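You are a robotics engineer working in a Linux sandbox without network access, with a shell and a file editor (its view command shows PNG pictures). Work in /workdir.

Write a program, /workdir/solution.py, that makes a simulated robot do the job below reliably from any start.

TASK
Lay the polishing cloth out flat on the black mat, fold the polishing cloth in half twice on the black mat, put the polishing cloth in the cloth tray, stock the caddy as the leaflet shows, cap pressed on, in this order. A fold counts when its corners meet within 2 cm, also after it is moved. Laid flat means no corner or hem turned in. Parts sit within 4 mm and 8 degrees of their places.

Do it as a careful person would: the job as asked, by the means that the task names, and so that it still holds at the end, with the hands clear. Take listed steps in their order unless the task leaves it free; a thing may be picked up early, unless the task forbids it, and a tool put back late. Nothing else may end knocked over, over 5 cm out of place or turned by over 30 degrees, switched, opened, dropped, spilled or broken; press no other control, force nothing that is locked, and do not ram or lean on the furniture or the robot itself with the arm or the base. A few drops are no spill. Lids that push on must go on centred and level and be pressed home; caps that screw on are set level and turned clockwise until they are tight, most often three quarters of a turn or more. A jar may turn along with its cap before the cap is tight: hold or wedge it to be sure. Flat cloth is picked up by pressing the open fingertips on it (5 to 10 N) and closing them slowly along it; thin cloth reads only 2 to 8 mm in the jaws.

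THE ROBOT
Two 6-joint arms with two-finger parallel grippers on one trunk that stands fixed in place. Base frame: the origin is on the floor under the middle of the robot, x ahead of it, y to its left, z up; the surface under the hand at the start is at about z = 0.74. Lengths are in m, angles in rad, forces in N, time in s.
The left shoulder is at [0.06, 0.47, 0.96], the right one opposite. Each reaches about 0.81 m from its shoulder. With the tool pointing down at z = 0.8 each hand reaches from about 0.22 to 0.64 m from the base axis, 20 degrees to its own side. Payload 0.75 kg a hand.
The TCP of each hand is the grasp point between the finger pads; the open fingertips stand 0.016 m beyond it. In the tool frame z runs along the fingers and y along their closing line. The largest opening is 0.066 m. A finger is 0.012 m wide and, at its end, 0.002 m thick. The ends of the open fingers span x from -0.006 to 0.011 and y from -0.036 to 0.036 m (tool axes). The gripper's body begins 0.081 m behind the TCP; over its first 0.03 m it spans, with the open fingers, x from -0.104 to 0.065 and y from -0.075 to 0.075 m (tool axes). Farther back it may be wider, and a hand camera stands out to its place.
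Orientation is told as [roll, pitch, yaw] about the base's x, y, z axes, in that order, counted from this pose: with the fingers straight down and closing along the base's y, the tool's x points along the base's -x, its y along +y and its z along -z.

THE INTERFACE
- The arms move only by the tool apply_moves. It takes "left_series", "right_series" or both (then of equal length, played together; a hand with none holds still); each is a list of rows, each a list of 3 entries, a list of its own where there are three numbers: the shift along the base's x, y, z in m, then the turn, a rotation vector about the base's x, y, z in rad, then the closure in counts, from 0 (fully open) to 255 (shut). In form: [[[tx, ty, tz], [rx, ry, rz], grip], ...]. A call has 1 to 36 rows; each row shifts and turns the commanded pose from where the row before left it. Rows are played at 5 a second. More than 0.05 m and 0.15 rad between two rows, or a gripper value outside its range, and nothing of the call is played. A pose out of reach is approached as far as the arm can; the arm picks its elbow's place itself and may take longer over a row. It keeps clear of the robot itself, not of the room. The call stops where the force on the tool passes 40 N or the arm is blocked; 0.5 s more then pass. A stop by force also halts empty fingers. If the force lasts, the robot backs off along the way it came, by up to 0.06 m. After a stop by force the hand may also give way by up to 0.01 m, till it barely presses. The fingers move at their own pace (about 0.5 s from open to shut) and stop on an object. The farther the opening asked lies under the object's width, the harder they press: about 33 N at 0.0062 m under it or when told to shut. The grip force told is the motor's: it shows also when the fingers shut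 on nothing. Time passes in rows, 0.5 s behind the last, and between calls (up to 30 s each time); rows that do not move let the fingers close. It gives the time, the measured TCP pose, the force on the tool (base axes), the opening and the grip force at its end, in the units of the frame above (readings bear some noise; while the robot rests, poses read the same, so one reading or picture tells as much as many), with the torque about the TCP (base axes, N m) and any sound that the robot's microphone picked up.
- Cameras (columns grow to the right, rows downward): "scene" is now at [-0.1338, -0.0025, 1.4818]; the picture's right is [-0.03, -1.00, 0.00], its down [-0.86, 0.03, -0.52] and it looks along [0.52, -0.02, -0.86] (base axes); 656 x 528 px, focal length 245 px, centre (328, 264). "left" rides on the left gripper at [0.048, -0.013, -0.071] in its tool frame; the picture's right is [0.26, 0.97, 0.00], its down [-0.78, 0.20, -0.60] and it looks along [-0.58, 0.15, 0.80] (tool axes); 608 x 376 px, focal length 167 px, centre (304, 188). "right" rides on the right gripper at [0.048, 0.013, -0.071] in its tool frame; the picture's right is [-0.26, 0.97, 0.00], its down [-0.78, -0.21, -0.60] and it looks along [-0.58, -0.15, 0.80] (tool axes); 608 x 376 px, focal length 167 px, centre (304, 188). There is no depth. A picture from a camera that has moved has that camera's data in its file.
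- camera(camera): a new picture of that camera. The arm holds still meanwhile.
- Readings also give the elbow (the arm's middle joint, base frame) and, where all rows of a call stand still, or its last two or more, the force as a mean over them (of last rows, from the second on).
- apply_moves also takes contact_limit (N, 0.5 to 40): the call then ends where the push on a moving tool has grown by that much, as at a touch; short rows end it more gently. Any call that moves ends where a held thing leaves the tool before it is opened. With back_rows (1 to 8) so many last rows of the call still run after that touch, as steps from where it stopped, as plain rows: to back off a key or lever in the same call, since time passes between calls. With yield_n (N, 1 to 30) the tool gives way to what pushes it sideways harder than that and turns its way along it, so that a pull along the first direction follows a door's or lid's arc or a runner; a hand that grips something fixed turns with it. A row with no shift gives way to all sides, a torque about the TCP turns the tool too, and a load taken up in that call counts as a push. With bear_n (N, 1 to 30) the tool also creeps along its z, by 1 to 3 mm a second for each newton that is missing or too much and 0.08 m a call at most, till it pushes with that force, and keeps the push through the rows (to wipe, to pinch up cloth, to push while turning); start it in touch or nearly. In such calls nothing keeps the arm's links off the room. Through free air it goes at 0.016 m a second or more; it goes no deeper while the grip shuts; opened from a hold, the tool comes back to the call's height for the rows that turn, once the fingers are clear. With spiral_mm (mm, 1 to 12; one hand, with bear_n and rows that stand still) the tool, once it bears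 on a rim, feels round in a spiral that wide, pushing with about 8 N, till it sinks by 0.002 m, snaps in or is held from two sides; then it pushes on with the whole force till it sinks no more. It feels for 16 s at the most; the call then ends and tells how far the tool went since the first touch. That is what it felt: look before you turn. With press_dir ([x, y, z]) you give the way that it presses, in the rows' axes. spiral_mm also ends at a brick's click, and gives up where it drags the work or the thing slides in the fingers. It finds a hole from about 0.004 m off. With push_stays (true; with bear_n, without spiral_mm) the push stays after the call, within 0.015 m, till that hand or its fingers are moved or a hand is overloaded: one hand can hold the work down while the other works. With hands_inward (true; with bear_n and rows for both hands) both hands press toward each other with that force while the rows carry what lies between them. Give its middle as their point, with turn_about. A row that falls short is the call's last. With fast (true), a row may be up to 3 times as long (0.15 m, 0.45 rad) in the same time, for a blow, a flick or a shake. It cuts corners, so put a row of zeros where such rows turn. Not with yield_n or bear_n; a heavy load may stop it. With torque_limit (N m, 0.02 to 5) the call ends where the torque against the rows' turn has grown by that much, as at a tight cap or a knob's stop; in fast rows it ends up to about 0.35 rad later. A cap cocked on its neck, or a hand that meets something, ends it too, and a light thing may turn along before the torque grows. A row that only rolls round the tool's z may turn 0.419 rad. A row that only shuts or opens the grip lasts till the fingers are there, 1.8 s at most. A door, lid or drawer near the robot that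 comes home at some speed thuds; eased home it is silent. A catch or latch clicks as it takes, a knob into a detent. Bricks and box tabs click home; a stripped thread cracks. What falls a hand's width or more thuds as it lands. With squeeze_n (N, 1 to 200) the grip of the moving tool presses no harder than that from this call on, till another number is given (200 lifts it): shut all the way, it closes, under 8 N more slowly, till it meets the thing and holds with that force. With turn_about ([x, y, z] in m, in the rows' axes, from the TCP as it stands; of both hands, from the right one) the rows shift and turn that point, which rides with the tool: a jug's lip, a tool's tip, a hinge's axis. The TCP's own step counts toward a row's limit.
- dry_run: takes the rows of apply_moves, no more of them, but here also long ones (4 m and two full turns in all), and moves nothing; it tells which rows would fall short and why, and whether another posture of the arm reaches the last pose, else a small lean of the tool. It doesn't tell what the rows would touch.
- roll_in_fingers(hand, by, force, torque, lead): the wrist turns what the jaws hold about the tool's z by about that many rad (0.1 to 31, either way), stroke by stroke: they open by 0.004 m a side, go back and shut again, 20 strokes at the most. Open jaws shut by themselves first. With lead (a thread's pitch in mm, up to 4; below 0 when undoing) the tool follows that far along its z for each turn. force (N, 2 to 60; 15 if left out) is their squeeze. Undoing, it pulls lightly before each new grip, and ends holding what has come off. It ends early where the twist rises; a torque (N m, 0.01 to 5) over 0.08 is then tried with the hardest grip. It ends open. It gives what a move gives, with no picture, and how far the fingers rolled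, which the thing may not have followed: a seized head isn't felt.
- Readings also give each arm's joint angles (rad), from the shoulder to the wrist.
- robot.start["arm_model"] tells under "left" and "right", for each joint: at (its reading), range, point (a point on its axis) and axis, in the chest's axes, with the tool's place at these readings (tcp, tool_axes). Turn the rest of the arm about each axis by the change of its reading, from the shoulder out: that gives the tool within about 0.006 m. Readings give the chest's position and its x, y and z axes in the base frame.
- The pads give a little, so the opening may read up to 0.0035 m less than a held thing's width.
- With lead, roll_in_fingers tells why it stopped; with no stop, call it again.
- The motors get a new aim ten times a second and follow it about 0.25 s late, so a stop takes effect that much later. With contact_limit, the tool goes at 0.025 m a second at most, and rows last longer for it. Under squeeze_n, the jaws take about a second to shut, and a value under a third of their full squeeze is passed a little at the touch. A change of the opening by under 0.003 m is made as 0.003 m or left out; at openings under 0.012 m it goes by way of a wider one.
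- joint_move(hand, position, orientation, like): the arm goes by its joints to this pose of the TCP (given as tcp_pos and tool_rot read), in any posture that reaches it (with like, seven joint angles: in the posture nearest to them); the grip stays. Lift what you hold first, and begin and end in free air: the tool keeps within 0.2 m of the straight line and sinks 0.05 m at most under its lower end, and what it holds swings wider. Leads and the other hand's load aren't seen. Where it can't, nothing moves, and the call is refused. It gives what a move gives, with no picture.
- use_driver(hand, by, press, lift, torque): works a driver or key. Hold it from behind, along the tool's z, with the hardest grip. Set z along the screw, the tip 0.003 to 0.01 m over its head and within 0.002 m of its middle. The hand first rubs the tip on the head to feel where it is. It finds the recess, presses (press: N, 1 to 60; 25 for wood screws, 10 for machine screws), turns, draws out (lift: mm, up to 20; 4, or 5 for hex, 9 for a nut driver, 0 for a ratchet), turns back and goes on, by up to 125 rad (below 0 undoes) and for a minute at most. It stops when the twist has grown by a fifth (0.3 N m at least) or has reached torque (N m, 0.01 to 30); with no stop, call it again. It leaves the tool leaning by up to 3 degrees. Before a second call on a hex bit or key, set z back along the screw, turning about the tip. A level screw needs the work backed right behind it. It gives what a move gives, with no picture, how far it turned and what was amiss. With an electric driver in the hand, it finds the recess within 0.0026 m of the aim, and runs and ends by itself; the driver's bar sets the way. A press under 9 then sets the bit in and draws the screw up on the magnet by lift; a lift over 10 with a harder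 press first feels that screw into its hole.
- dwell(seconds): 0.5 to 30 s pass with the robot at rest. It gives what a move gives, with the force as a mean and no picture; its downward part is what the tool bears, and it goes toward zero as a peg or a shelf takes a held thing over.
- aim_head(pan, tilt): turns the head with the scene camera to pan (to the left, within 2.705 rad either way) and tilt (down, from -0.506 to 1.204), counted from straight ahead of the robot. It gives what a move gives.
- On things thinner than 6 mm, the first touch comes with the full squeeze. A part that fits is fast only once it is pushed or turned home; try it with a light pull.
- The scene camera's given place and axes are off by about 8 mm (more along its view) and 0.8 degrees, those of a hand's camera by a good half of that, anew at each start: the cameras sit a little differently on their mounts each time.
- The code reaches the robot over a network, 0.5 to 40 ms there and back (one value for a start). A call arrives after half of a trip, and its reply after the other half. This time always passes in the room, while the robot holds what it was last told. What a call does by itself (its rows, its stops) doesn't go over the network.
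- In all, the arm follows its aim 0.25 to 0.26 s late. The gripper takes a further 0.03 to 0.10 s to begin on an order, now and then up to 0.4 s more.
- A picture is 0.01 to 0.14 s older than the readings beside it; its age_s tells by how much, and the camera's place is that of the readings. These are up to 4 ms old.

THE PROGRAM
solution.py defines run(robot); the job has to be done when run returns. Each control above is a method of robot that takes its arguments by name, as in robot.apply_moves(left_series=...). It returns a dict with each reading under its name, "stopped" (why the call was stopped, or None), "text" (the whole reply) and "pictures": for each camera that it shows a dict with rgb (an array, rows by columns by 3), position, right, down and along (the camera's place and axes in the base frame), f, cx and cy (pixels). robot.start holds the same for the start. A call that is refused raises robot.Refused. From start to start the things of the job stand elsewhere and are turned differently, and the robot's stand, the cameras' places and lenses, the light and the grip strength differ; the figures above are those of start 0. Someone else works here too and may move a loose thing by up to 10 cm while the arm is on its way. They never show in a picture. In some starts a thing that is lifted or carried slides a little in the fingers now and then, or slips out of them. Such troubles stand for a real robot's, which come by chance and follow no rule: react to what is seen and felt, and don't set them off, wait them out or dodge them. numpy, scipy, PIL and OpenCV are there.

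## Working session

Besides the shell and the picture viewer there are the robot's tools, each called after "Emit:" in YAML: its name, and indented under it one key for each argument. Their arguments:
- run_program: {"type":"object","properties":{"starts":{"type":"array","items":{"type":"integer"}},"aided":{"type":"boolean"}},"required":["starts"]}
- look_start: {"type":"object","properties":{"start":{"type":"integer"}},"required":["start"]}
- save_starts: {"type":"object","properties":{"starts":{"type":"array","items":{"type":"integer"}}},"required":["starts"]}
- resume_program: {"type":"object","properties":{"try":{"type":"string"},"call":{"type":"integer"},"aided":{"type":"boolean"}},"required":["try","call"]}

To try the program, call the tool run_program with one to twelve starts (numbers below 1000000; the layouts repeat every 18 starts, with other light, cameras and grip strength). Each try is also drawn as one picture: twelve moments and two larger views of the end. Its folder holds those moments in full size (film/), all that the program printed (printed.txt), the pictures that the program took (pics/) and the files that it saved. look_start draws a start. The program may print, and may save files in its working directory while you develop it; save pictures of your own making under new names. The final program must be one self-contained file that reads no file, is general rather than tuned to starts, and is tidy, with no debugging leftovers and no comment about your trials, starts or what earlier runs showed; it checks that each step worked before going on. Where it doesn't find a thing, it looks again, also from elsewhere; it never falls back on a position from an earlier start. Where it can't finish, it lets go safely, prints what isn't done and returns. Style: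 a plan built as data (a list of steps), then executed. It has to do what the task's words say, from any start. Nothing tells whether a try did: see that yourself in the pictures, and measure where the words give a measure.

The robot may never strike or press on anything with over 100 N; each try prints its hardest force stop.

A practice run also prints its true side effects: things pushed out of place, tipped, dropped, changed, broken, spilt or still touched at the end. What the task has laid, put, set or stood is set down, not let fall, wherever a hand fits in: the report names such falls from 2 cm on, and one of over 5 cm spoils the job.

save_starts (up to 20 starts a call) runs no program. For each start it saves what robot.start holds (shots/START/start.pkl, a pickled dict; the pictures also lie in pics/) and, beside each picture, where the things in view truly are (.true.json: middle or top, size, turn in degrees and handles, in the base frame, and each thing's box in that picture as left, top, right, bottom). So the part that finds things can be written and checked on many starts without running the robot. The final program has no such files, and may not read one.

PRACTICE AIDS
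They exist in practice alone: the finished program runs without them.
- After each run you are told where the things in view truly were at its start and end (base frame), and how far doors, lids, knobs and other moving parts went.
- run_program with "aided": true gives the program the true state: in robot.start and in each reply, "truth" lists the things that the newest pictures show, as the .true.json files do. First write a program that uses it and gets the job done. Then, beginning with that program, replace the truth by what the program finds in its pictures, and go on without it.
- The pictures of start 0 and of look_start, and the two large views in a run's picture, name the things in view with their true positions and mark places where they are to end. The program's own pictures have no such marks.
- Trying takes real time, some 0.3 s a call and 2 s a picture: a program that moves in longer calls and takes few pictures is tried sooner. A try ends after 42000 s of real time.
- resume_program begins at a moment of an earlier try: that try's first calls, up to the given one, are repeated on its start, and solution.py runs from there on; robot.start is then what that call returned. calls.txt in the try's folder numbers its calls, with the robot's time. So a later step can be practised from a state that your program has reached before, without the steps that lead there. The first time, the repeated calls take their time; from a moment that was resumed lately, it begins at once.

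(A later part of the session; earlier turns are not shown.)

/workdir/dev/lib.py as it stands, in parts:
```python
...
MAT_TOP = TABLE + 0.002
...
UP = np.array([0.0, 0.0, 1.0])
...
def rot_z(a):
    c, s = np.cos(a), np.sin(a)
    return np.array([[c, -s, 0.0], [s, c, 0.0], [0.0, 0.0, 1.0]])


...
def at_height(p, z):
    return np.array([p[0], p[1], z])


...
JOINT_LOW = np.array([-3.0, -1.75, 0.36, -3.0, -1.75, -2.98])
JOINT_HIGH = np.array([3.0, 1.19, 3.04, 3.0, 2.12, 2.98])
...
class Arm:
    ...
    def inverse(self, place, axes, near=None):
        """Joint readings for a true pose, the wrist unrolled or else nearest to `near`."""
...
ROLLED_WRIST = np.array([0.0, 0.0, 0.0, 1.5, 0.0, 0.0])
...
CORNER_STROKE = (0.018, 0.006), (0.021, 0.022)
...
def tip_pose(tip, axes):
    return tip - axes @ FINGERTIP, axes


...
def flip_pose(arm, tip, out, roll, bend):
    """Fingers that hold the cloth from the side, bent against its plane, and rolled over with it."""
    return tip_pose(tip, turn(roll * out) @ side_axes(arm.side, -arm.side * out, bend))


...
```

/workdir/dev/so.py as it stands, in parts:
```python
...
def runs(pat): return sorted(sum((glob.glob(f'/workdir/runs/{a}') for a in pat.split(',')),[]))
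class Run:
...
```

View /workdir/v/a.png

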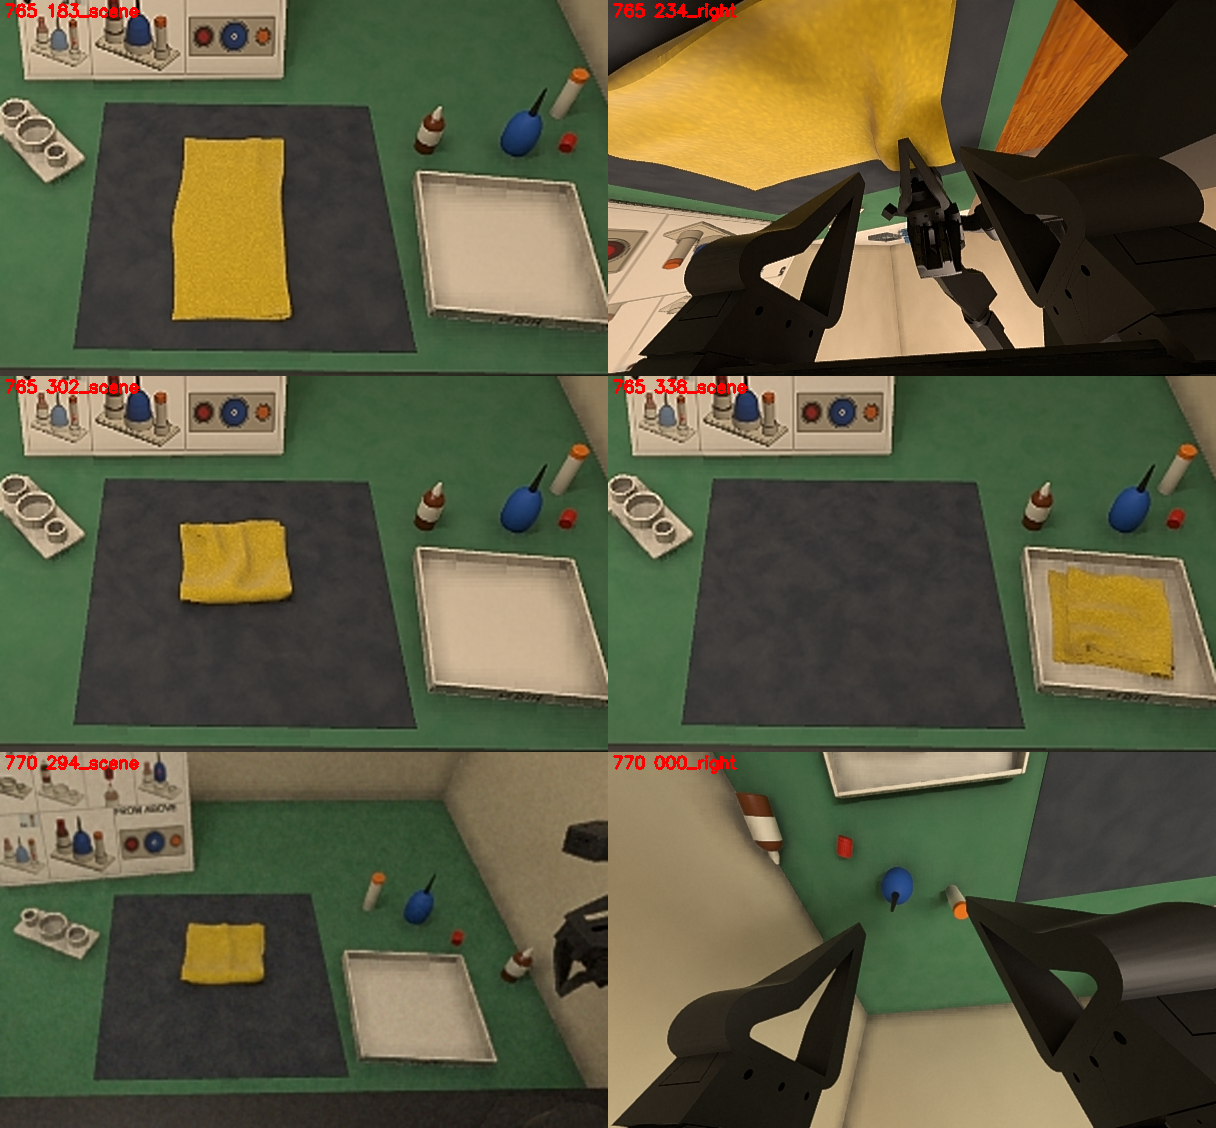

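```bash
cd /workdir; cat dev/src/10_arm.py | sed -n 130,342p
```

```text
        """Middles and radii of balls that fill the fingers, the hand and the forearm."""
        elbow, wrist, axes = self.chain(joints)
        finger = FINGER_BALLS + [0.0, width / 2, 0.0, 0.0]
        hand = np.r_[finger, finger * [1, -1, 1, 1], HAND_BALLS]
        middles = wrist + (hand[:, :3] + [0.0, 0.0, HAND_LENGTH]) @ axes.T
        return np.r_[middles, np.linspace(wrist, elbow, 6)], np.r_[hand[:, 3], [0.05] * 6]

    def outward(self, place):
        return bearing(np.asarray(place)[:2] - self.shoulder[:2])

    def strain(self, pose):
        """Grows as a pose nears full stretch, a straight wrist or a joint's end."""
        q = self.inverse(*pose)
        if q is None or q[2] < 0.42:
            return np.inf
        return (4 * max(0.0, 0.75 - q[2]) + 4 * max(0.0, 0.4 - q[4]) + 0.2 * abs(q[3])
                + max(0.0, abs(q[5]) - 2.2))

    def within_reach(self, point, axes, offset=FINGERTIP):
        """The pose with the tool's point `offset` at `point`, leaning outward if it has to."""
        hinge = np.cross(heading(self.outward(point)), UP)
        for elbow, lean in itertools.product((0.55, 0.4), np.arange(0.0, 1.0, 0.03)):
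            leaning = turn(lean * hinge) @ axes
            joints = self.inverse(point - leaning @ offset, leaning)
            if joints is not None and joints[2] > elbow:
                return point - leaning @ offset, leaning
        raise Failed(f"a place is out of the {self.name} arm's reach")


def flipped(joints):
    """The same pose with the wrist rolled half round and bent the other way."""
    return np.r_[joints[:3], wrap(joints[3] + np.pi), -joints[4], wrap(joints[5] + np.pi)]


def gap_between(a, b):
    """The least gap of two sets of balls."""
    return float((np.linalg.norm(a[0][:, None] - b[0], axis=2) - a[1][:, None] - b[1]).min())


def closure(width):
    return int(round(np.clip(255 * (1 - width / OPENING), 0, 255)))


def blend(a, b, share):
    return a[0] + share * (b[0] - a[0]), turn(share * turn_vector(b[1] @ a[1].T)) @ a[1]


def steps_between(a, b, pace):
    """Rows needed from one pose to the next at `pace` metres a row."""
    spin = np.linalg.norm(turn_vector(b[1] @ a[1].T))
    return max(np.linalg.norm(b[0] - a[0]) / pace, spin / min(0.11, 6 * pace))


class Rig:
    """The robot, moved in true poses."""

    def __init__(self, robot):
        self.robot = robot
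        self.arms = {name: Arm(name, robot.start) for name in HANDS}
        self.left, self.right = self.arms["left"], self.arms["right"]
        self.scene_error = np.zeros(6)
        self.snaps = 0

    def call(self, control, **arguments):
        try:
            reply = getattr(self.robot, control)(**arguments)
        except self.robot.Refused as refusal:
            raise Failed(f"the robot refused a move ({refusal})") from None
        self.snaps += "snap" in reply["text"].partition("heard:")[2].partition("\n")[0]
        for arm in self.arms.values():
            arm.read(reply)
            if reply["stopped"]:
                arm.push, arm.lead = np.zeros(6), np.zeros(6)
        return reply

    def rows(self, arm, path):
        """Rows along a joint path, led by the joints' friction."""
        rows, before = [], arm.joints
        aim = arm.forward(before + arm.lead, NO_ERROR)
        for joints in path:
            arm.lead = np.clip(arm.lead + 8 * (joints - before), -JOINT_PLAY, JOINT_PLAY)
            place, axes = arm.forward(joints + arm.lead, NO_ERROR)
            shift, spin = place - aim[0], turn_vector(axes @ aim[1].T)
            share = min(1.0, 0.0495 / (np.linalg.norm(shift) + 1e-9),
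                        0.148 / (np.linalg.norm(spin) + 1e-9))
            rows.append([(share * shift).tolist(), (share * spin).tolist(), arm.grip])
            aim, before = (aim[0] + share * shift, turn(share * spin) @ aim[1]), joints
        return rows

    def play(self, paths, **options):
        """Runs joint paths of equal length; tells why they were stopped, if they were."""
        series = {arm.name + "_series": self.rows(arm, path) for arm, path in paths.items()}
        for first in range(0, len(next(iter(series.values()))), 36):
            part = {name: rows[first:first + 36] for name, rows in series.items()}
            stopped = self.call("apply_moves", **part, **options)["stopped"]
            if stopped:
                return stopped
        return None

    def follow(self, routes, pace=0.025, **options):
        """Straight lines through each arm's poses, the arms keeping in step."""
        poses = {arm: [arm.pose] + list(route) for arm, route in routes.items()}
        paths = {arm: [arm.joints] for arm in routes}
        for leg in range(len(next(iter(routes.values())))):
            count = max(steps_between(p[leg], p[leg + 1], pace) for p in poses.values())
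            count = max(1, int(np.ceil(count - 0.05)))
            for (arm, p), k in itertools.product(poses.items(), range(1, count + 1)):
                joints = arm.inverse(*blend(p[leg], p[leg + 1], k / count), near=paths[arm][-1])
                if joints is None and k == count:
                    raise Failed(f"a place is out of the {arm.name} arm's reach")
                paths[arm].append(paths[arm][-1] if joints is None else joints)
        return self.play({arm: path[1:] for arm, path in paths.items()}, **options)

    def settle(self, goals, within=0.001, tries=4):
        """Corrects what the soft joints have left undone."""
        for _ in range(tries):
            off = {arm: [goal] for arm, goal in goals.items()
                   if steps_between(arm.pose, goal, within) > 1}
            if not off or self.follow(off):
                break

    def swing(self, goals, pace=0.04):
        """Goes by the joints, through free air."""
        ends = {arm: arm.inverse(*goal) for arm, goal in goals.items()}
        if any(end is None for end in ends.values()):
            raise Failed("a place is out of reach")
        plain = {arm: end for arm, end in ends.items() if min(arm.joints[4], end[4]) > 0.12}
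        count = 1
        for arm, end in plain.items():
            poses = [arm.forward(q) for q in np.linspace(arm.joints, end, 9)]
            longest = max(steps_between(a, b, pace) for a, b in zip(poses, poses[1:]))
            count = max(count, int(np.ceil(8 * longest)))
        if plain and self.play({arm: np.linspace(arm.joints, end, count + 1)[1:] for arm, end in plain.items()}):
            raise Failed("a hand was stopped on its way")
        for arm, end in ends.items():
            if arm not in plain or np.abs(arm.joints - end).max() > 0.3:
                self.take_posture(arm, end)

    def take_posture(self, arm, joints):
        """Lets the robot find its own way to a posture; where it finds none, again from a little higher."""
        if joints is None:
            raise Failed(f"a place is out of the {arm.name} arm's reach")
        place, axes = arm.forward(joints, NO_ERROR)
        q, s, before = joints.tolist(), -arm.side, arm.joints
        for _ in range(4):
            with suppress(Failed):
                self.call("joint_move", hand=arm.name, position=place.tolist(),
                          orientation=Rotation.from_matrix(axes @ FINGERS_DOWN).as_euler("xyz").tolist(),
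                          like=[s * q[0], q[1], 0.0, q[2], s * q[3], q[4], s * q[5]])
                break
            self.nudge({arm: 0.015 * UP})
        else:
            raise Failed(f"the {arm.name} arm found no way")
        arm.lead = JOINT_PLAY * np.sign(joints - before)
        if np.linalg.norm(arm.place - arm.forward(joints)[0]) > 0.04:
            raise Failed(f"the {arm.name} arm did not arrive")

    def stand(self, closures, **options):
        """Rows that only work the fingers."""
        series = {}
        for arm, values in closures.items():
            series[arm.name + "_series"] = [[[0, 0, 0], [0, 0, 0], int(v)] for v in values]
            arm.grip = int(values[-1])
        return self.call("apply_moves", **series, **options)

    def bear(self, forces, offset=FINGERTIP):
        """Aims the joints so far beyond where they are that the tools push straight, without drift."""
        series = {}
        for arm, force in forces.items():
            push = arm.give(force, offset)
            old, new = (arm.forward(arm.joints + q, NO_ERROR) for q in (arm.push, push))
            count = int(np.ceil(steps_between(old, new, 0.006))) + 1
            row = [((new[0] - old[0]) / count).tolist(), (turn_vector(new[1] @ old[1].T) / count).tolist(), arm.grip]
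            series[arm], arm.push = [row] * count, push
        length = max(map(len, series.values())) + 2
        return self.call("apply_moves", **{
            arm.name + "_series": rows + [[[0, 0, 0], [0, 0, 0], arm.grip]] * (length - len(rows))
            for arm, rows in series.items()})["stopped"]

    def press(self, arms, force, offset=FINGERTIP):
        """Comes down from just above a surface till each tool bears on it with about `force`."""
        asked = dict.fromkeys(arms, 0.0)
        missing = dict.fromkeys(arms, force + 2.0)
        for _ in range(6):
            asked = {arm: asked[arm] + missing[arm] for arm in missing}
            if self.bear({arm: -value * UP for arm, value in asked.items()}, offset):
                raise Failed("a hand struck something")
            missing = {arm: force - arm.force[2] for arm in asked if abs(force - arm.force[2]) > 0.2 * force}
            if not missing:
                break

    def ease(self, arms):
        self.bear({arm: np.zeros(3) for arm in arms})

    def nudge(self, shifts, closures=None, rows=2):
        """Shifts the commanded poses, whatever the hands touch, while the fingers go to `closures`."""
        series = {}
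        for arm, shift in shifts.items():
            last = arm.grip if closures is None else closures
            grips, arm.grip = np.linspace(arm.grip, last, rows + 1)[1:], last
            series[arm.name + "_series"] = [[(shift / rows).tolist(), [0, 0, 0], int(g)] for g in grips]
        return self.call("apply_moves", **series)["stopped"]

    def open_to(self, arms, width):
        self.stand({arm: [closure(width)] * 2 for arm in arms})

    def look(self, arm=None):
        """A picture from a hand's camera, or else from the head's."""
        name = arm.name if arm else "scene"
        picture = self.robot.camera(camera=name)["pictures"][name]
        return View(self, arm, picture)
```

```bash
cd /workdir && python3 - <<'E'
for r,a,b in (('765',225,275),('770',222,270)):
    L=[l.split() for l in open(f'runs/180_start{r}/calls.txt') if l.split() and l.split()[0].isdigit()]
    print(r,' '.join(f"{l[0]}:{l[3][:3]}{float(l[1])-float(p[1]):.1f}" for p,l in zip(L,L[1:]) if a<=int(l[0])<=b+20))
E
grep -n "def stroke" -A22 dev/src/40_cloth.py; grep -n "def slide" -A16 dev/src/40_cloth.py;  grep -n "def let_cloth_go" -A16 dev/src/*.py; grep -n "def park" -A25 dev/src/*.py
```

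```text
765 225:app2.5 226:app0.7 227:app0.8 228:app0.7 229:app0.7 230:app1.9 231:app1.4 232:app1.3 233:app1.1 234:app1.7 235:app1.8 236:app2.5 237:app1.3 238:app0.8 239:app0.7 240:app1.7 241:app1.6 242:app1.2 243:app0.9 244:app0.9 245:app0.8 246:app0.7 247:app0.7 248:app0.7 249:app2.2 250:app1.5 251:app1.7 252:app0.8 253:app1.1 254:app1.7 255:app1.1 256:app1.2 257:app0.7 258:app1.9 259:app0.9 260:app1.0 261:app1.7 262:app2.3 263:app1.6 264:app3.5 265:joi4.3 266:cam0.0 267:cam0.2 268:cam0.1 269:joi3.6 270:app2.7 271:app0.7 272:app1.6 273:app1.3 274:app1.3 275:app1.4 276:app1.5 277:app0.7 278:app0.7 279:app0.9 280:app0.8 281:app0.9 282:app0.8 283:app1.4 284:app0.9 285:app2.1 286:app0.9 287:app1.8 288:app0.9 289:app1.4 290:app1.5 291:app1.5 292:app2.0 293:app1.5 294:app1.5 295:app1.2
770 222:app0.7 223:app0.8 224:app1.0 225:app0.7 226:app1.9 227:app1.7 228:app1.6 229:app1.5 230:app1.1 231:app1.7 232:app1.8 233:app2.5 234:app1.3 235:app0.8 236:app0.7 237:app1.7 238:app1.5 239:app1.5 240:app1.2 241:app0.9 242:app1.1 243:app0.7 244:app0.8 245:app0.8 246:app0.7 247:app1.9 248:app1.8 249:app1.5 250:app1.5 251:app0.7 252:app1.1 253:app1.8 254:app1.2 255:app1.3 256:app1.5 257:app3.6 258:joi3.6 259:cam0.0 260:app5.0 261:app1.7 262:app0.8 263:app1.5 264:app1.7 265:app1.5 266:app2.6 267:app1.5 268:app1.0 269:app1.5 270:app1.1 271:app1.6 272:app1.5 273:app1.3 274:app1.3 275:app1.5 276:app2.2 277:app1.5 278:app3.3 279:cam0.0 280:app4.7 281:app1.4 282:app0.7 283:app0.7 284:app0.7 285:app1.8 286:app3.3 287:app1.7 288:app0.9 289:app1.9 290:app1.1
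144:def stroke_routes(lines, turned=0.0):
145-    """Each hand's poses along its line, turning with the cloth; None where they are out of reach
146-    or the hands would meet."""
147-    if any(apart(point, arm.shoulder) > STROKE_REACH for arm, line in lines.items() for point in line):
148-        return None
149-    for ends in itertools.product((0.0, 1.3, -1.3), repeat=2):
150-        stations = {arm: list(zip(line, np.linspace(end - turned, end, len(line))))
151-                    for end, (arm, line) in zip(ends, lines.items())}
152-        if any(abs(yaw) > 0.5 and point[0] < FRONT for own in stations.values() for point, yaw in own):
153-            continue
154-        try:
155-            routes = {arm: [arm.within_reach(point, tool_axes(yaw)) for point, yaw in own]
156-                      for arm, own in stations.items()}
157-        except Failed:
158-            continue
159-        shapes = [[arm.balls(arm.inverse(*pose), 0.0) for pose in route] for arm, route in routes.items()]
160-        if min(gap_between(a, b) for a, b in zip(*shapes)) > 0.02:
161-            return routes
162-    return None
163-
164-
165-def corner_strokes(job, cloth, goal):
166-    """Strokes that take the two corners that lag most toward their places round `goal`."""
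--
226:def stroke(rig, routes):
227-    for arm in routes:
228-        arm.grip = closure(0.004)
229-    rig.swing({arm: arm.within_reach(place + axes @ FINGERTIP + 0.08 * UP, axes)
230-               for arm, ((place, axes), *_) in routes.items()})
231-    slide(rig, routes)
232-
233-
234-def swivel(job, cloth, before, after):
235-    """Slides a halved cloth round, from one heading of its hems to another, and draws it taut."""
236-    mat, turned = job.room.mat, after - before
237-    start, goal = at_height(cloth.centre, MAT_TOP), np.array([mat[0] - 0.015, max(mat[1] + 0.02, -0.035), MAT_TOP])
238-    spokes = np.array([[0.02, 0.12, 0.0], [0.03, -0.11, 0.0]])
239-    routes = stroke_routes({
240-        arm: [start + s * (goal - start) + rot_z(before + s * 1.04 * turned) @ spoke * (1 + 0.05 * s)
241-              for s in np.linspace(0, 1, 10)] for arm, spoke in zip(job.rig.arms.values(), spokes)}, turned)
242-    if not routes:
243-        raise Failed("the halved cloth is out of reach")
244-    stroke(job.rig, routes)
245-
246-
247-def hang_and_lay(rig, holds, stations):
248-    """Lifts both pinches till the cloth hangs, draws it taut, and takes it through the stations."""
208:def slide(rig, routes):
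209-    """Presses the fingertips on the cloth and slides it with them."""
210-    low = {arm: (route[0][0] + 0.008 * UP, route[0][1]) for arm, route in routes.items()}
211-    rig.follow({arm: [pose] for arm, pose in low.items()}, 0.018)
212-    rig.settle(low, 0.0015, 2)
213-    rig.press(routes, 5.0)
214-    heights = {arm: (arm.place - route[0][0])[2] * UP for arm, route in routes.items()}
215-    probe(rig, 'pressed')  # DBG
216-    stopped = rig.follow({arm: [(place + heights[arm], axes) for place, axes in route[1:]]
217-                          for arm, route in routes.items()}, 0.012, bear_n=3, press_dir=[0, 0, -1])
218-    for arm in routes:
219-        arm.push = np.zeros(6)
220-    if stopped:
221-        raise Failed("a hand struck something")
222-    probe(rig, 'slid')  # DBG
223-    rig.nudge(dict.fromkeys(routes, 0.025 * UP))
224-
dev/src/40_cloth.py:318:def let_cloth_go(job):
dev/src/40_cloth.py-319-    """Lowers whatever cloth hangs from the jaws to the mat, and opens them."""
dev/src/40_cloth.py-320-    rig = job.rig
dev/src/40_cloth.py-321-    holding = [arm for arm in rig.arms.values()
dev/src/40_cloth.py-322-               if arm.grip == 255 and arm.width > CLOTH_IN_JAWS / 2 and arm.tip[2] > MAT_TOP + 0.05]
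dev/src/40_cloth.py-323-    if holding:
dev/src/40_cloth.py-324-        rig.follow({arm: [arm.within_reach(at_height(arm.tip + [0.05, 0, 0], MAT_TOP + 0.025), arm.pose[1])]
dev/src/40_cloth.py-325-                    for arm in holding}, 0.02)
dev/src/40_cloth.py-326-    rig.open_to(rig.arms.values(), PINCH_OPENING)
dev/src/40_cloth.py-327-
dev/src/40_cloth.py-328-
dev/src/25_survey.py:59:    def park(self, *arms):
dev/src/25_survey.py-60-        """Takes the hands out of the head's view of the table."""
dev/src/25_survey.py-61-        arms = arms or self.rig.arms.values()
dev/src/25_survey.py-62-        away = [arm for arm in arms if np.linalg.norm(arm.place - self.rest_pose(arm)[0]) > 0.04]
dev/src/25_survey.py-63-        if away:
dev/src/25_survey.py-64-            self.lift(*away)
dev/src/25_survey.py-65-            self.rig.swing({arm: self.rest_pose(arm) for arm in away})
dev/src/25_survey.py-66-
dev/src/25_survey.py-67-    def overview(self):
dev/src/25_survey.py-68-        self.park()
dev/src/25_survey.py-69-        return self.rig.look()
dev/src/25_survey.py-70-
dev/src/25_survey.py-71-    def seek(self, find):
dev/src/25_survey.py-72-        """Looks for a thing with the head and, where the head does not see it, with the hands."""
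dev/src/25_survey.py-73-        for view in itertools.chain([self.overview()], lookout_views(self)):
dev/src/25_survey.py-74-            with suppress(Failed):
dev/src/25_survey.py-75-                return find(view, self.room)
dev/src/25_survey.py-76-        return find(self.overview(), self.room)
dev/src/25_survey.py-77-
dev/src/25_survey.py-78-    def find_tray(self, view):
dev/src/25_survey.py-79-        """Looks for the tray; where the cloth hides its outline, it is where it was last seen."""
dev/src/25_survey.py-80-        try:
dev/src/25_survey.py-81-            self.tray = find_tray(view, self.room)
dev/src/25_survey.py-82-        except Failed:
dev/src/25_survey.py-83-            self.tray = self.tray or self.seek(find_tray)
dev/src/25_survey.py-84-        return self.tray
```

```bash
cd /workdir && sed -n 1,128p dev/src/10_arm.py; cat dev/x45.py; sed -n 1,200p dev/xc.py | cut -c1-220
```

```text
# ---------------------------------------------------------------- arms

UPPER_ARM = np.array([0.05955, 0.0, 0.3])
FOREARM = 0.3
HAND_LENGTH = 0.1997
JOINT_LOW = np.array([-3.0, -1.75, 0.36, -3.0, -1.75, -2.98])
JOINT_HIGH = np.array([3.0, 1.19, 3.04, 3.0, 2.12, 2.98])
JOINT_PLAY = np.array([2.0, 8.5, 6.0, 1.0, 2.0, 3.5]) * 1e-3
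JOINT_STIFFNESS = np.array([90.0, 205.0, 265.0, 45.0, 105.0, 20.0])
ARM_ERROR_SPREAD = np.r_[[0.008] * 3, [0.006] * 2, 0.015, 0.008, 0.008, [0.04] * 3,
                         [0.006] * 3, [0.006] * 3]
NO_ERROR = np.zeros(len(ARM_ERROR_SPREAD))
OPENING = 0.066
FULL_SQUEEZE = 200.0
FINGERTIP = np.array([0.0035, 0.0, 0.016])
# The hand as balls in the tool's frame: x, y, z, radius. A finger's y counts from its pad.
FINGER_BALLS = np.array([[0.003, 0.001, 0.011, 0.005], [0.003, 0.004, -0.002, 0.007],
                         [0.002, 0.008, -0.020, 0.011], [0.0, 0.013, -0.042, 0.018],
                         [0.0, 0.016, -0.066, 0.022]])
HAND_BALLS = np.array([[0.0, 0.048, -0.100, 0.030], [0.0, -0.048, -0.100, 0.030],
                       [0.0, 0.0, -0.105, 0.038], [0.052, 0.0, -0.078, 0.022],
                       [-0.050, 0.0, -0.135, 0.030], [-0.095, 0.012, -0.125, 0.032],
                       [-0.095, -0.012, -0.125, 0.032], [0.0, 0.0, -0.150, 0.040]])


def read_axes(angles):
    return Rotation.from_euler("xyz", angles).as_matrix() @ FINGERS_DOWN


def picture_axes(picture):
    u, _, v = np.linalg.svd(np.stack([picture["right"], picture["down"], picture["along"]], 1))
    return u @ v


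class Arm:
    """Kinematics of one arm. `error` holds the shoulder's shift and tilt, the joints'
    offsets and the shift and turn of the camera's mount."""

    def __init__(self, name, start):
        self.name = name
        self.side = 1 if name == "left" else -1
        self.shoulder = np.add(start["chest position"], start["arm_model"][name]["point"][1])
        self.error = NO_ERROR
        self.lead = np.zeros(6)
        self.push = np.zeros(6)
        self.grip = 0
        self.read(start)
        picture = start["pictures"][name]
        place, axes = self.forward(self.joints, NO_ERROR)
        self.mount = axes.T @ (picture["position"] - place), axes.T @ picture_axes(picture)

    def read(self, reply):
        q, s = reply[self.name + "_joint angles"], -self.side
        self.joints = self.refine(np.array([s * q[0], q[1], q[3], s * q[4], q[5], s * q[6]]),
                                  reply[self.name + "_tcp_pos"],
                                  read_axes(reply[self.name + "_tool_rot"]))
        self.width = reply[self.name + "_width"]
        self.force = np.array(reply[self.name + "_contact_force"])

    def refine(self, joints, place, axes):
        """Coarse joint readings, sharpened by the pose read with them."""
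        def miss(q):
            p, r = self.forward(q, NO_ERROR)
            return np.r_[p - place, 0.2 * turn_vector(r @ axes.T)]
        now = miss(joints)
        slope = np.stack([(miss(joints + d) - now) / 1e-5 for d in 1e-5 * np.eye(6)], 1)
        return joints - np.linalg.solve(slope.T @ slope + 1e-3 * np.eye(6), slope.T @ now)

    def chain(self, joints, error=None):
        """Elbow, wrist and the tool's axes."""
        e = self.error if error is None else error
        q = joints + e[5:11]
        waist = turn([e[3], e[4], 0.0]) @ rot_z(q[0])
        elbow = self.shoulder + e[:3] + waist @ rot_y(q[1]) @ UPPER_ARM
        forearm = waist @ rot_y(q[1] + q[2])
        axes = forearm @ rot_z(q[3]) @ rot_y(q[4]) @ rot_z(q[5])
        return elbow, elbow + FOREARM * forearm[:, 2], axes

    def forward(self, joints, error=None):
        _, wrist, axes = self.chain(joints, error)
        return wrist + HAND_LENGTH * axes[:, 2], axes

    def camera_pose(self, joints, error=None):
        e = self.error if error is None else error
        place, axes = self.forward(joints, e)
        return place + axes @ (self.mount[0] + e[11:14]), axes @ turn(e[14:17]) @ self.mount[1]

    def inverse(self, place, axes, near=None):
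        """Joint readings for a true pose, the wrist unrolled or else nearest to `near`."""
        e = self.error
        base = turn([e[3], e[4], 0.0])
        wrist = base.T @ (place - HAND_LENGTH * axes[:, 2] - self.shoulder - e[:3])
        upper, span = np.linalg.norm(UPPER_ARM), np.linalg.norm(wrist)
        cosine = (span ** 2 - upper ** 2 - FOREARM ** 2) / (2 * upper * FOREARM)
        if abs(cosine) >= 1:
            return None
        bend, crook = np.arccos(cosine), np.arctan2(UPPER_ARM[0], UPPER_ARM[2])
        waist = bearing(wrist)
        lift = (np.arctan2(np.hypot(wrist[0], wrist[1]), wrist[2]) - crook
                - np.arctan2(FOREARM * np.sin(bend), upper + FOREARM * cosine))
        m = (base @ rot_z(waist) @ rot_y(lift + bend + crook)).T @ axes
        roll, pitch = np.arctan2(m[1, 2], m[0, 2]), np.arccos(np.clip(m[2, 2], -1, 1))
        options = []
        for r, p in ((roll, pitch), (wrap(roll + np.pi), -pitch)):
            rest = (rot_z(r) @ rot_y(p)).T @ m
            options.append(np.array([waist, lift, bend + crook, r, p, bearing(rest[:, 0])]) - e[5:11])
        best = min(options, key=lambda q: abs(q[3] - (0.0 if near is None else near[3])))
        return best if (best > JOINT_LOW).all() and (best < JOINT_HIGH).all() else None

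    @property
    def pose(self):
        return self.forward(self.joints)

    @property
    def place(self):
        return self.pose[0]

    @property
    def tip(self):
        place, axes = self.pose
        return place + axes @ FINGERTIP

    def give(self, force, offset):
        """How far the soft joints give when the tool's point `offset` pushes with `force`."""
        poses = [self.forward(self.joints + d) for d in np.r_[np.zeros((1, 6)), 1e-5 * np.eye(6)]]
        points = np.array([place + axes @ offset for place, axes in poses])
        return (points[1:] - points[0]) @ force / 1e-5 / JOINT_STIFFNESS

VARS = [{}]
def main(robot):
    V = variant() % len(VARS); globals().update(VARS[V]); say('V%d' % V); STOP[0] = True
    try:
        job = JOB[0] = Job(Spy(robot)); undone = execute(job, PLAN); clear_hands(job); seated(job); say(undone)
    except SystemError: pass
    finally: print(' | '.join(LINE))
JOB = [None]; ORDER = [None]; STAGE = ['']; RES = []; LINE = []; PICS = []; PROBES = ['lifted', 'spine', 'held', 'picked']; STOP = [True]; TIMES = [0]
X, Y = np.eye(3)[:2]
SHORT = {'lay the cloth out flat': 'flat', 'fold the cloth in half': 'f1', 'turn the halved cloth': 'turn', 'fold the cloth in half again': 'f2', 'put the cloth in the tray': 'tray'}
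def say(*a): LINE.append(' '.join(map(str, a)))
def note(*a): say(*a)
def report(job, cl, on_mat):
    TIMES[0] += 1
    if on_mat: say('FN'[not cl.is_flat] + ','.join('%d' % (h - 300) for h in mm(cl.hems)))
def record(**k): RES.append(k); pickle.dump(RES, open('res.pkl', 'wb'))
def truth(job=None): return mine(JOB[0], TRUTH['polishing cloth']['own_corners'])[ORDER[0] or [0, 1, 2, 3]]
def set_order():
    """nl, nr, fr, fl of the flat cloth"""
    ORDER[0] = None; c = truth(); m = c.mean(0)
    ORDER[0] = [int(np.argmax((c - m) @ d)) for d in ([-1, 1, 0], [-1, -1, 0], [1, -1, 0], [1, 1, 0])]; TRUTH['order'] = ORDER[0]
def gaps(tag):
    c = truth()
    if tag[:2] in ('f1', 'tu'): say('%s %d,%d' % (tag, *mm([apart(c[3], c[0]), apart(c[2], c[1])])))
    else:
        c = c[[1, 2, 3, 0]]; d = c - c[0]
        say('%s x %d %d %d y %d %d %d W%d' % (tag, *mm(d[1:, 0]), *mm(d[1:, 1]), mm(max(np.linalg.norm(a - b) for a in c for b in c))))
def probe(rig, tag, extra=None):
    L, R = rig.left, rig.right
    if tag in PROBES or tag in PICS: rig.look()
    record(stage=STAGE[0], tag=tag, c=truth(), L=L.tip, R=R.tip, w=(L.width, R.width), extra=extra, call=NCALL[0])
    if tag in PICS: rig.look(L); rig.look(R)
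    if tag == 'lifted': say('s%.1f' % extra[0])
    if tag == 'front': say('t%.0f/%.0f' % (extra[0] * 1e3, extra[1] * 1e3))
    if tag == 'ruck': c = extra[0]; say('r%d/%d' % tuple(mm([apart(c[1], c[2]), apart(c[0], c[3])])))
    if tag == 'felt': say('dz%.1f' % (extra * 1e3))
    if tag == 'picked': say('w%.1f' % (R.width * 1e3))
def stage_end(job, step, trouble=None):
    name = SHORT.get(step.name); STAGE[0] = {'flat': 'f1', 'f1': 'turn', 'turn': 'f2', 'f2': 'tray'}.get(name, STAGE[0])
    if trouble:
        say('FAIL@%d' % NCALL[0])
        if STOP[0] and name in ('turn', 'f2', 'tray') or name == 'f1' and 'meet' in str(trouble) and STOP[0]: clear_hands(job); job.rig.look(); gaps(name); record(stage=name, tag='end', c=truth(), call=NCALL[0]); raise S
        return
    if name or step.name == 'measure the table':
        job.overview()
        if name == 'flat': set_order(); say('flat%d' % TIMES[0])
        elif name and name != 'f1': gaps('%s@%d' % (name, NCALL[0]))
        record(stage=name, tag='end', c=truth(), call=NCALL[0]); save_state(job)
def resume(robot, path):
    job = JOB[0] = load_state(robot, '/workdir/runs/' + path); ORDER[0] = TRUTH.get('order'); return job
def true_at(job, name): return mine(job, TRUTH[name]['centre'])
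def probe_caddy(*a): pass
def probe_seat(job, view, seat, seen):
    if TRUTH.get(BLOWER.name, {}).get('tilt', 0) > 2: say('BT%d@%s' % (TRUTH[BLOWER.name]['tilt'], seat.kind.name[-4:]))
def probe_cap(*a): pass
def probe_seen(*a): pass
def probe_held(*a): pass
def seated(job):
    job.overview(); c = TRUTH['cleaning caddy']; cd = Caddy(at_height(c['centre'], c['foot_top_z'][0]), np.radians(c['yaw']))
    say('END', *['%s%s' % (k.name[-4:], mm(np.array(TRUTH[k.name]['centre']) - cd.seat(k).at(k.height / 2))) + (' t%d' % TRUTH[k.name]['tilt']) * (TRUTH[k.name]['tilt'] > 3) for k in KINDS if k.name in TRUTH])
def auto_resume(robot, pattern):
    """the saved state whose tray and cloth are where they are now"""
    import glob
    now = {t['name']: t for t in robot.camera(camera='scene')['truth'] if 'top' not in t}
    def miss(f):
        tr = pickle.load(open(f, 'rb'))[3]
        return np.abs(np.array(tr['polishing cloth']['own_corners']) - now['polishing cloth']['own_corners']).sum() + 100 * np.abs(np.array(tr['cloth tray']['centre']) - now['cloth tray']['centre']).sum()
    f = min(glob.glob('/workdir/runs/' + pattern + '/state*.pkl'), key=miss)
    job = resume(robot, f[len('/workdir/runs/'):]); NCALL[0] += 1; return job
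```

```bash
cd /workdir/dev && cat > r44.py <<'E'
from so import *
r=Run(runs('177_start753')[0]); L=r.rig.left
print([ (x['extra']) for d in runs('177*') for x in Run(d).res if x['tag']=='held'])
lo,hi=JOINT_LOW.copy(),JOINT_HIGH.copy()
along=np.array([1.,0,0]); out=np.cross(UP,along)
for y in (-0.02,0.02,0.05):
  for x in (.50,.53,.56,.58):
    lib.JOINT_LOW[:]=lo; lib.JOINT_HIGH[:]=hi
    end=np.array([x,y,MAT_TOP+.016])
    for most in np.arange(np.pi, 2.4, -0.04):
        last=flip_pose(L,end,out,most,-0.75); q=L.inverse(*last,ROLLED_WRIST)
        if q is not None and q[2]>.6 and -2.92<q[5]<1: break
    lib.JOINT_LOW[:]=-9; lib.JOINT_HIGH[:]=9
    start=at_height(end,MAT_TOP+.009)
    print(x,y,round(most,2),q,*[L.inverse(*tip_pose(start+a*along+b*out+h*UP,last[1]@rot_z(.3)),ROLLED_WRIST) for (a,b),h in zip(CORNER_STROKE,(0.04,0))])
E
python3 r44.py; cat ../runs/180_start770/pics/252_left.json | tr -d ' \n' | cut -c1-400
```

```text
[array([0.533, 0.001, 0.762]), array([0.538, 0.013, 0.764]), array([0.532, 0.021, 0.764]), array([0.53 , 0.016, 0.761]), array([0.53 , 0.007, 0.763]), array([0.531, 0.017, 0.761]), array([0.53 , 0.017, 0.76 ]), array([0.528, 0.013, 0.76 ]), array([0.53 , 0.028, 0.762]), array([0.533, 0.   , 0.761]), array([0.523, 0.011, 0.76 ]), array([0.536, 0.005, 0.762])]
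0.5 -0.02 2.94 [-0.68   0.984  1.207  2.007 -0.547 -2.889] [-0.651  0.948  1.149  2.127 -0.612 -2.716] [-0.624  1.01   1.176  2.016 -0.59  -2.562]
0.53 -0.02 2.86 [-0.658  1.039  1.1    2.051 -0.533 -2.879] [-0.631  1.009  1.035  2.171 -0.602 -2.707] [-0.604  1.068  1.062  2.059 -0.578 -2.555]
0.56 -0.02 2.78 [-0.638  1.104  0.975  2.102 -0.526 -2.878] [-0.612  1.081  0.898  2.222 -0.6   -2.707] [-0.586  1.138  0.925  2.111 -0.573 -2.559]
0.58 -0.02 2.74 [-0.623  1.16   0.863  2.16  -0.54  -2.913] [-0.598  1.147  0.769  2.275 -0.623 -2.741] [-0.572  1.201  0.8    2.17  -0.591 -2.6  ]
0.5 0.02 3.06 [-0.598  0.95   1.272  2.018 -0.672 -2.914] [-0.571  0.916  1.209  2.119 -0.738 -2.728] [-0.542  0.983  1.227  2.041 -0.718 -2.601]
0.53 0.02 2.98 [-0.579  1.001  1.168  2.055 -0.657 -2.902] [-0.553  0.972  1.096  2.157 -0.727 -2.718] [-0.525  1.037  1.115  2.078 -0.705 -2.592]
0.56 0.02 2.9 [-0.561  1.06   1.049  2.097 -0.647 -2.896] [-0.536  1.039  0.966  2.198 -0.721 -2.714] [-0.509  1.102  0.985  2.119 -0.697 -2.591]
0.58 0.02 2.82 [-0.553  1.095  0.986  2.1   -0.615 -2.85 ] [-0.529  1.078  0.896  2.209 -0.691 -2.675] [-0.501  1.141  0.914  2.124 -0.668 -2.55 ]
0.5 0.05 3.1 [-0.543  0.918  1.342  2.004 -0.722 -2.873] [-0.516  0.882  1.277  2.101 -0.787 -2.686] [-0.486  0.954  1.289  2.035 -0.769 -2.567]
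0.53 0.05 3.06 [-0.519  0.98   1.207  2.067 -0.745 -2.918] [-0.495  0.953  1.132  2.156 -0.815 -2.727] [-0.466  1.022  1.143  2.096 -0.794 -2.616]
0.56 0.05 2.98 [-0.503  1.037  1.091  2.103 -0.733 -2.91 ] [-0.479  1.017  1.004  2.192 -0.808 -2.721] [-0.451  1.084  1.015  2.131 -0.786 -2.613]
0.58 0.05 2.9 [-0.495  1.069  1.03   2.106 -0.701 -2.866] [-0.473  1.053  0.937  2.201 -0.777 -2.682] [-0.445  1.119  0.948  2.136 -0.756 -2.573]
{"position":[0.4381,0.0655,0.79],"right":[0.5803,0.3576,-0.7317],"down":[0.54,0.5037,0.6744],"along":[0.6097,-0.7865,0.0993],"f":166.8,"cx":304.0,"cy":188.0,"age_s":0.04}
```

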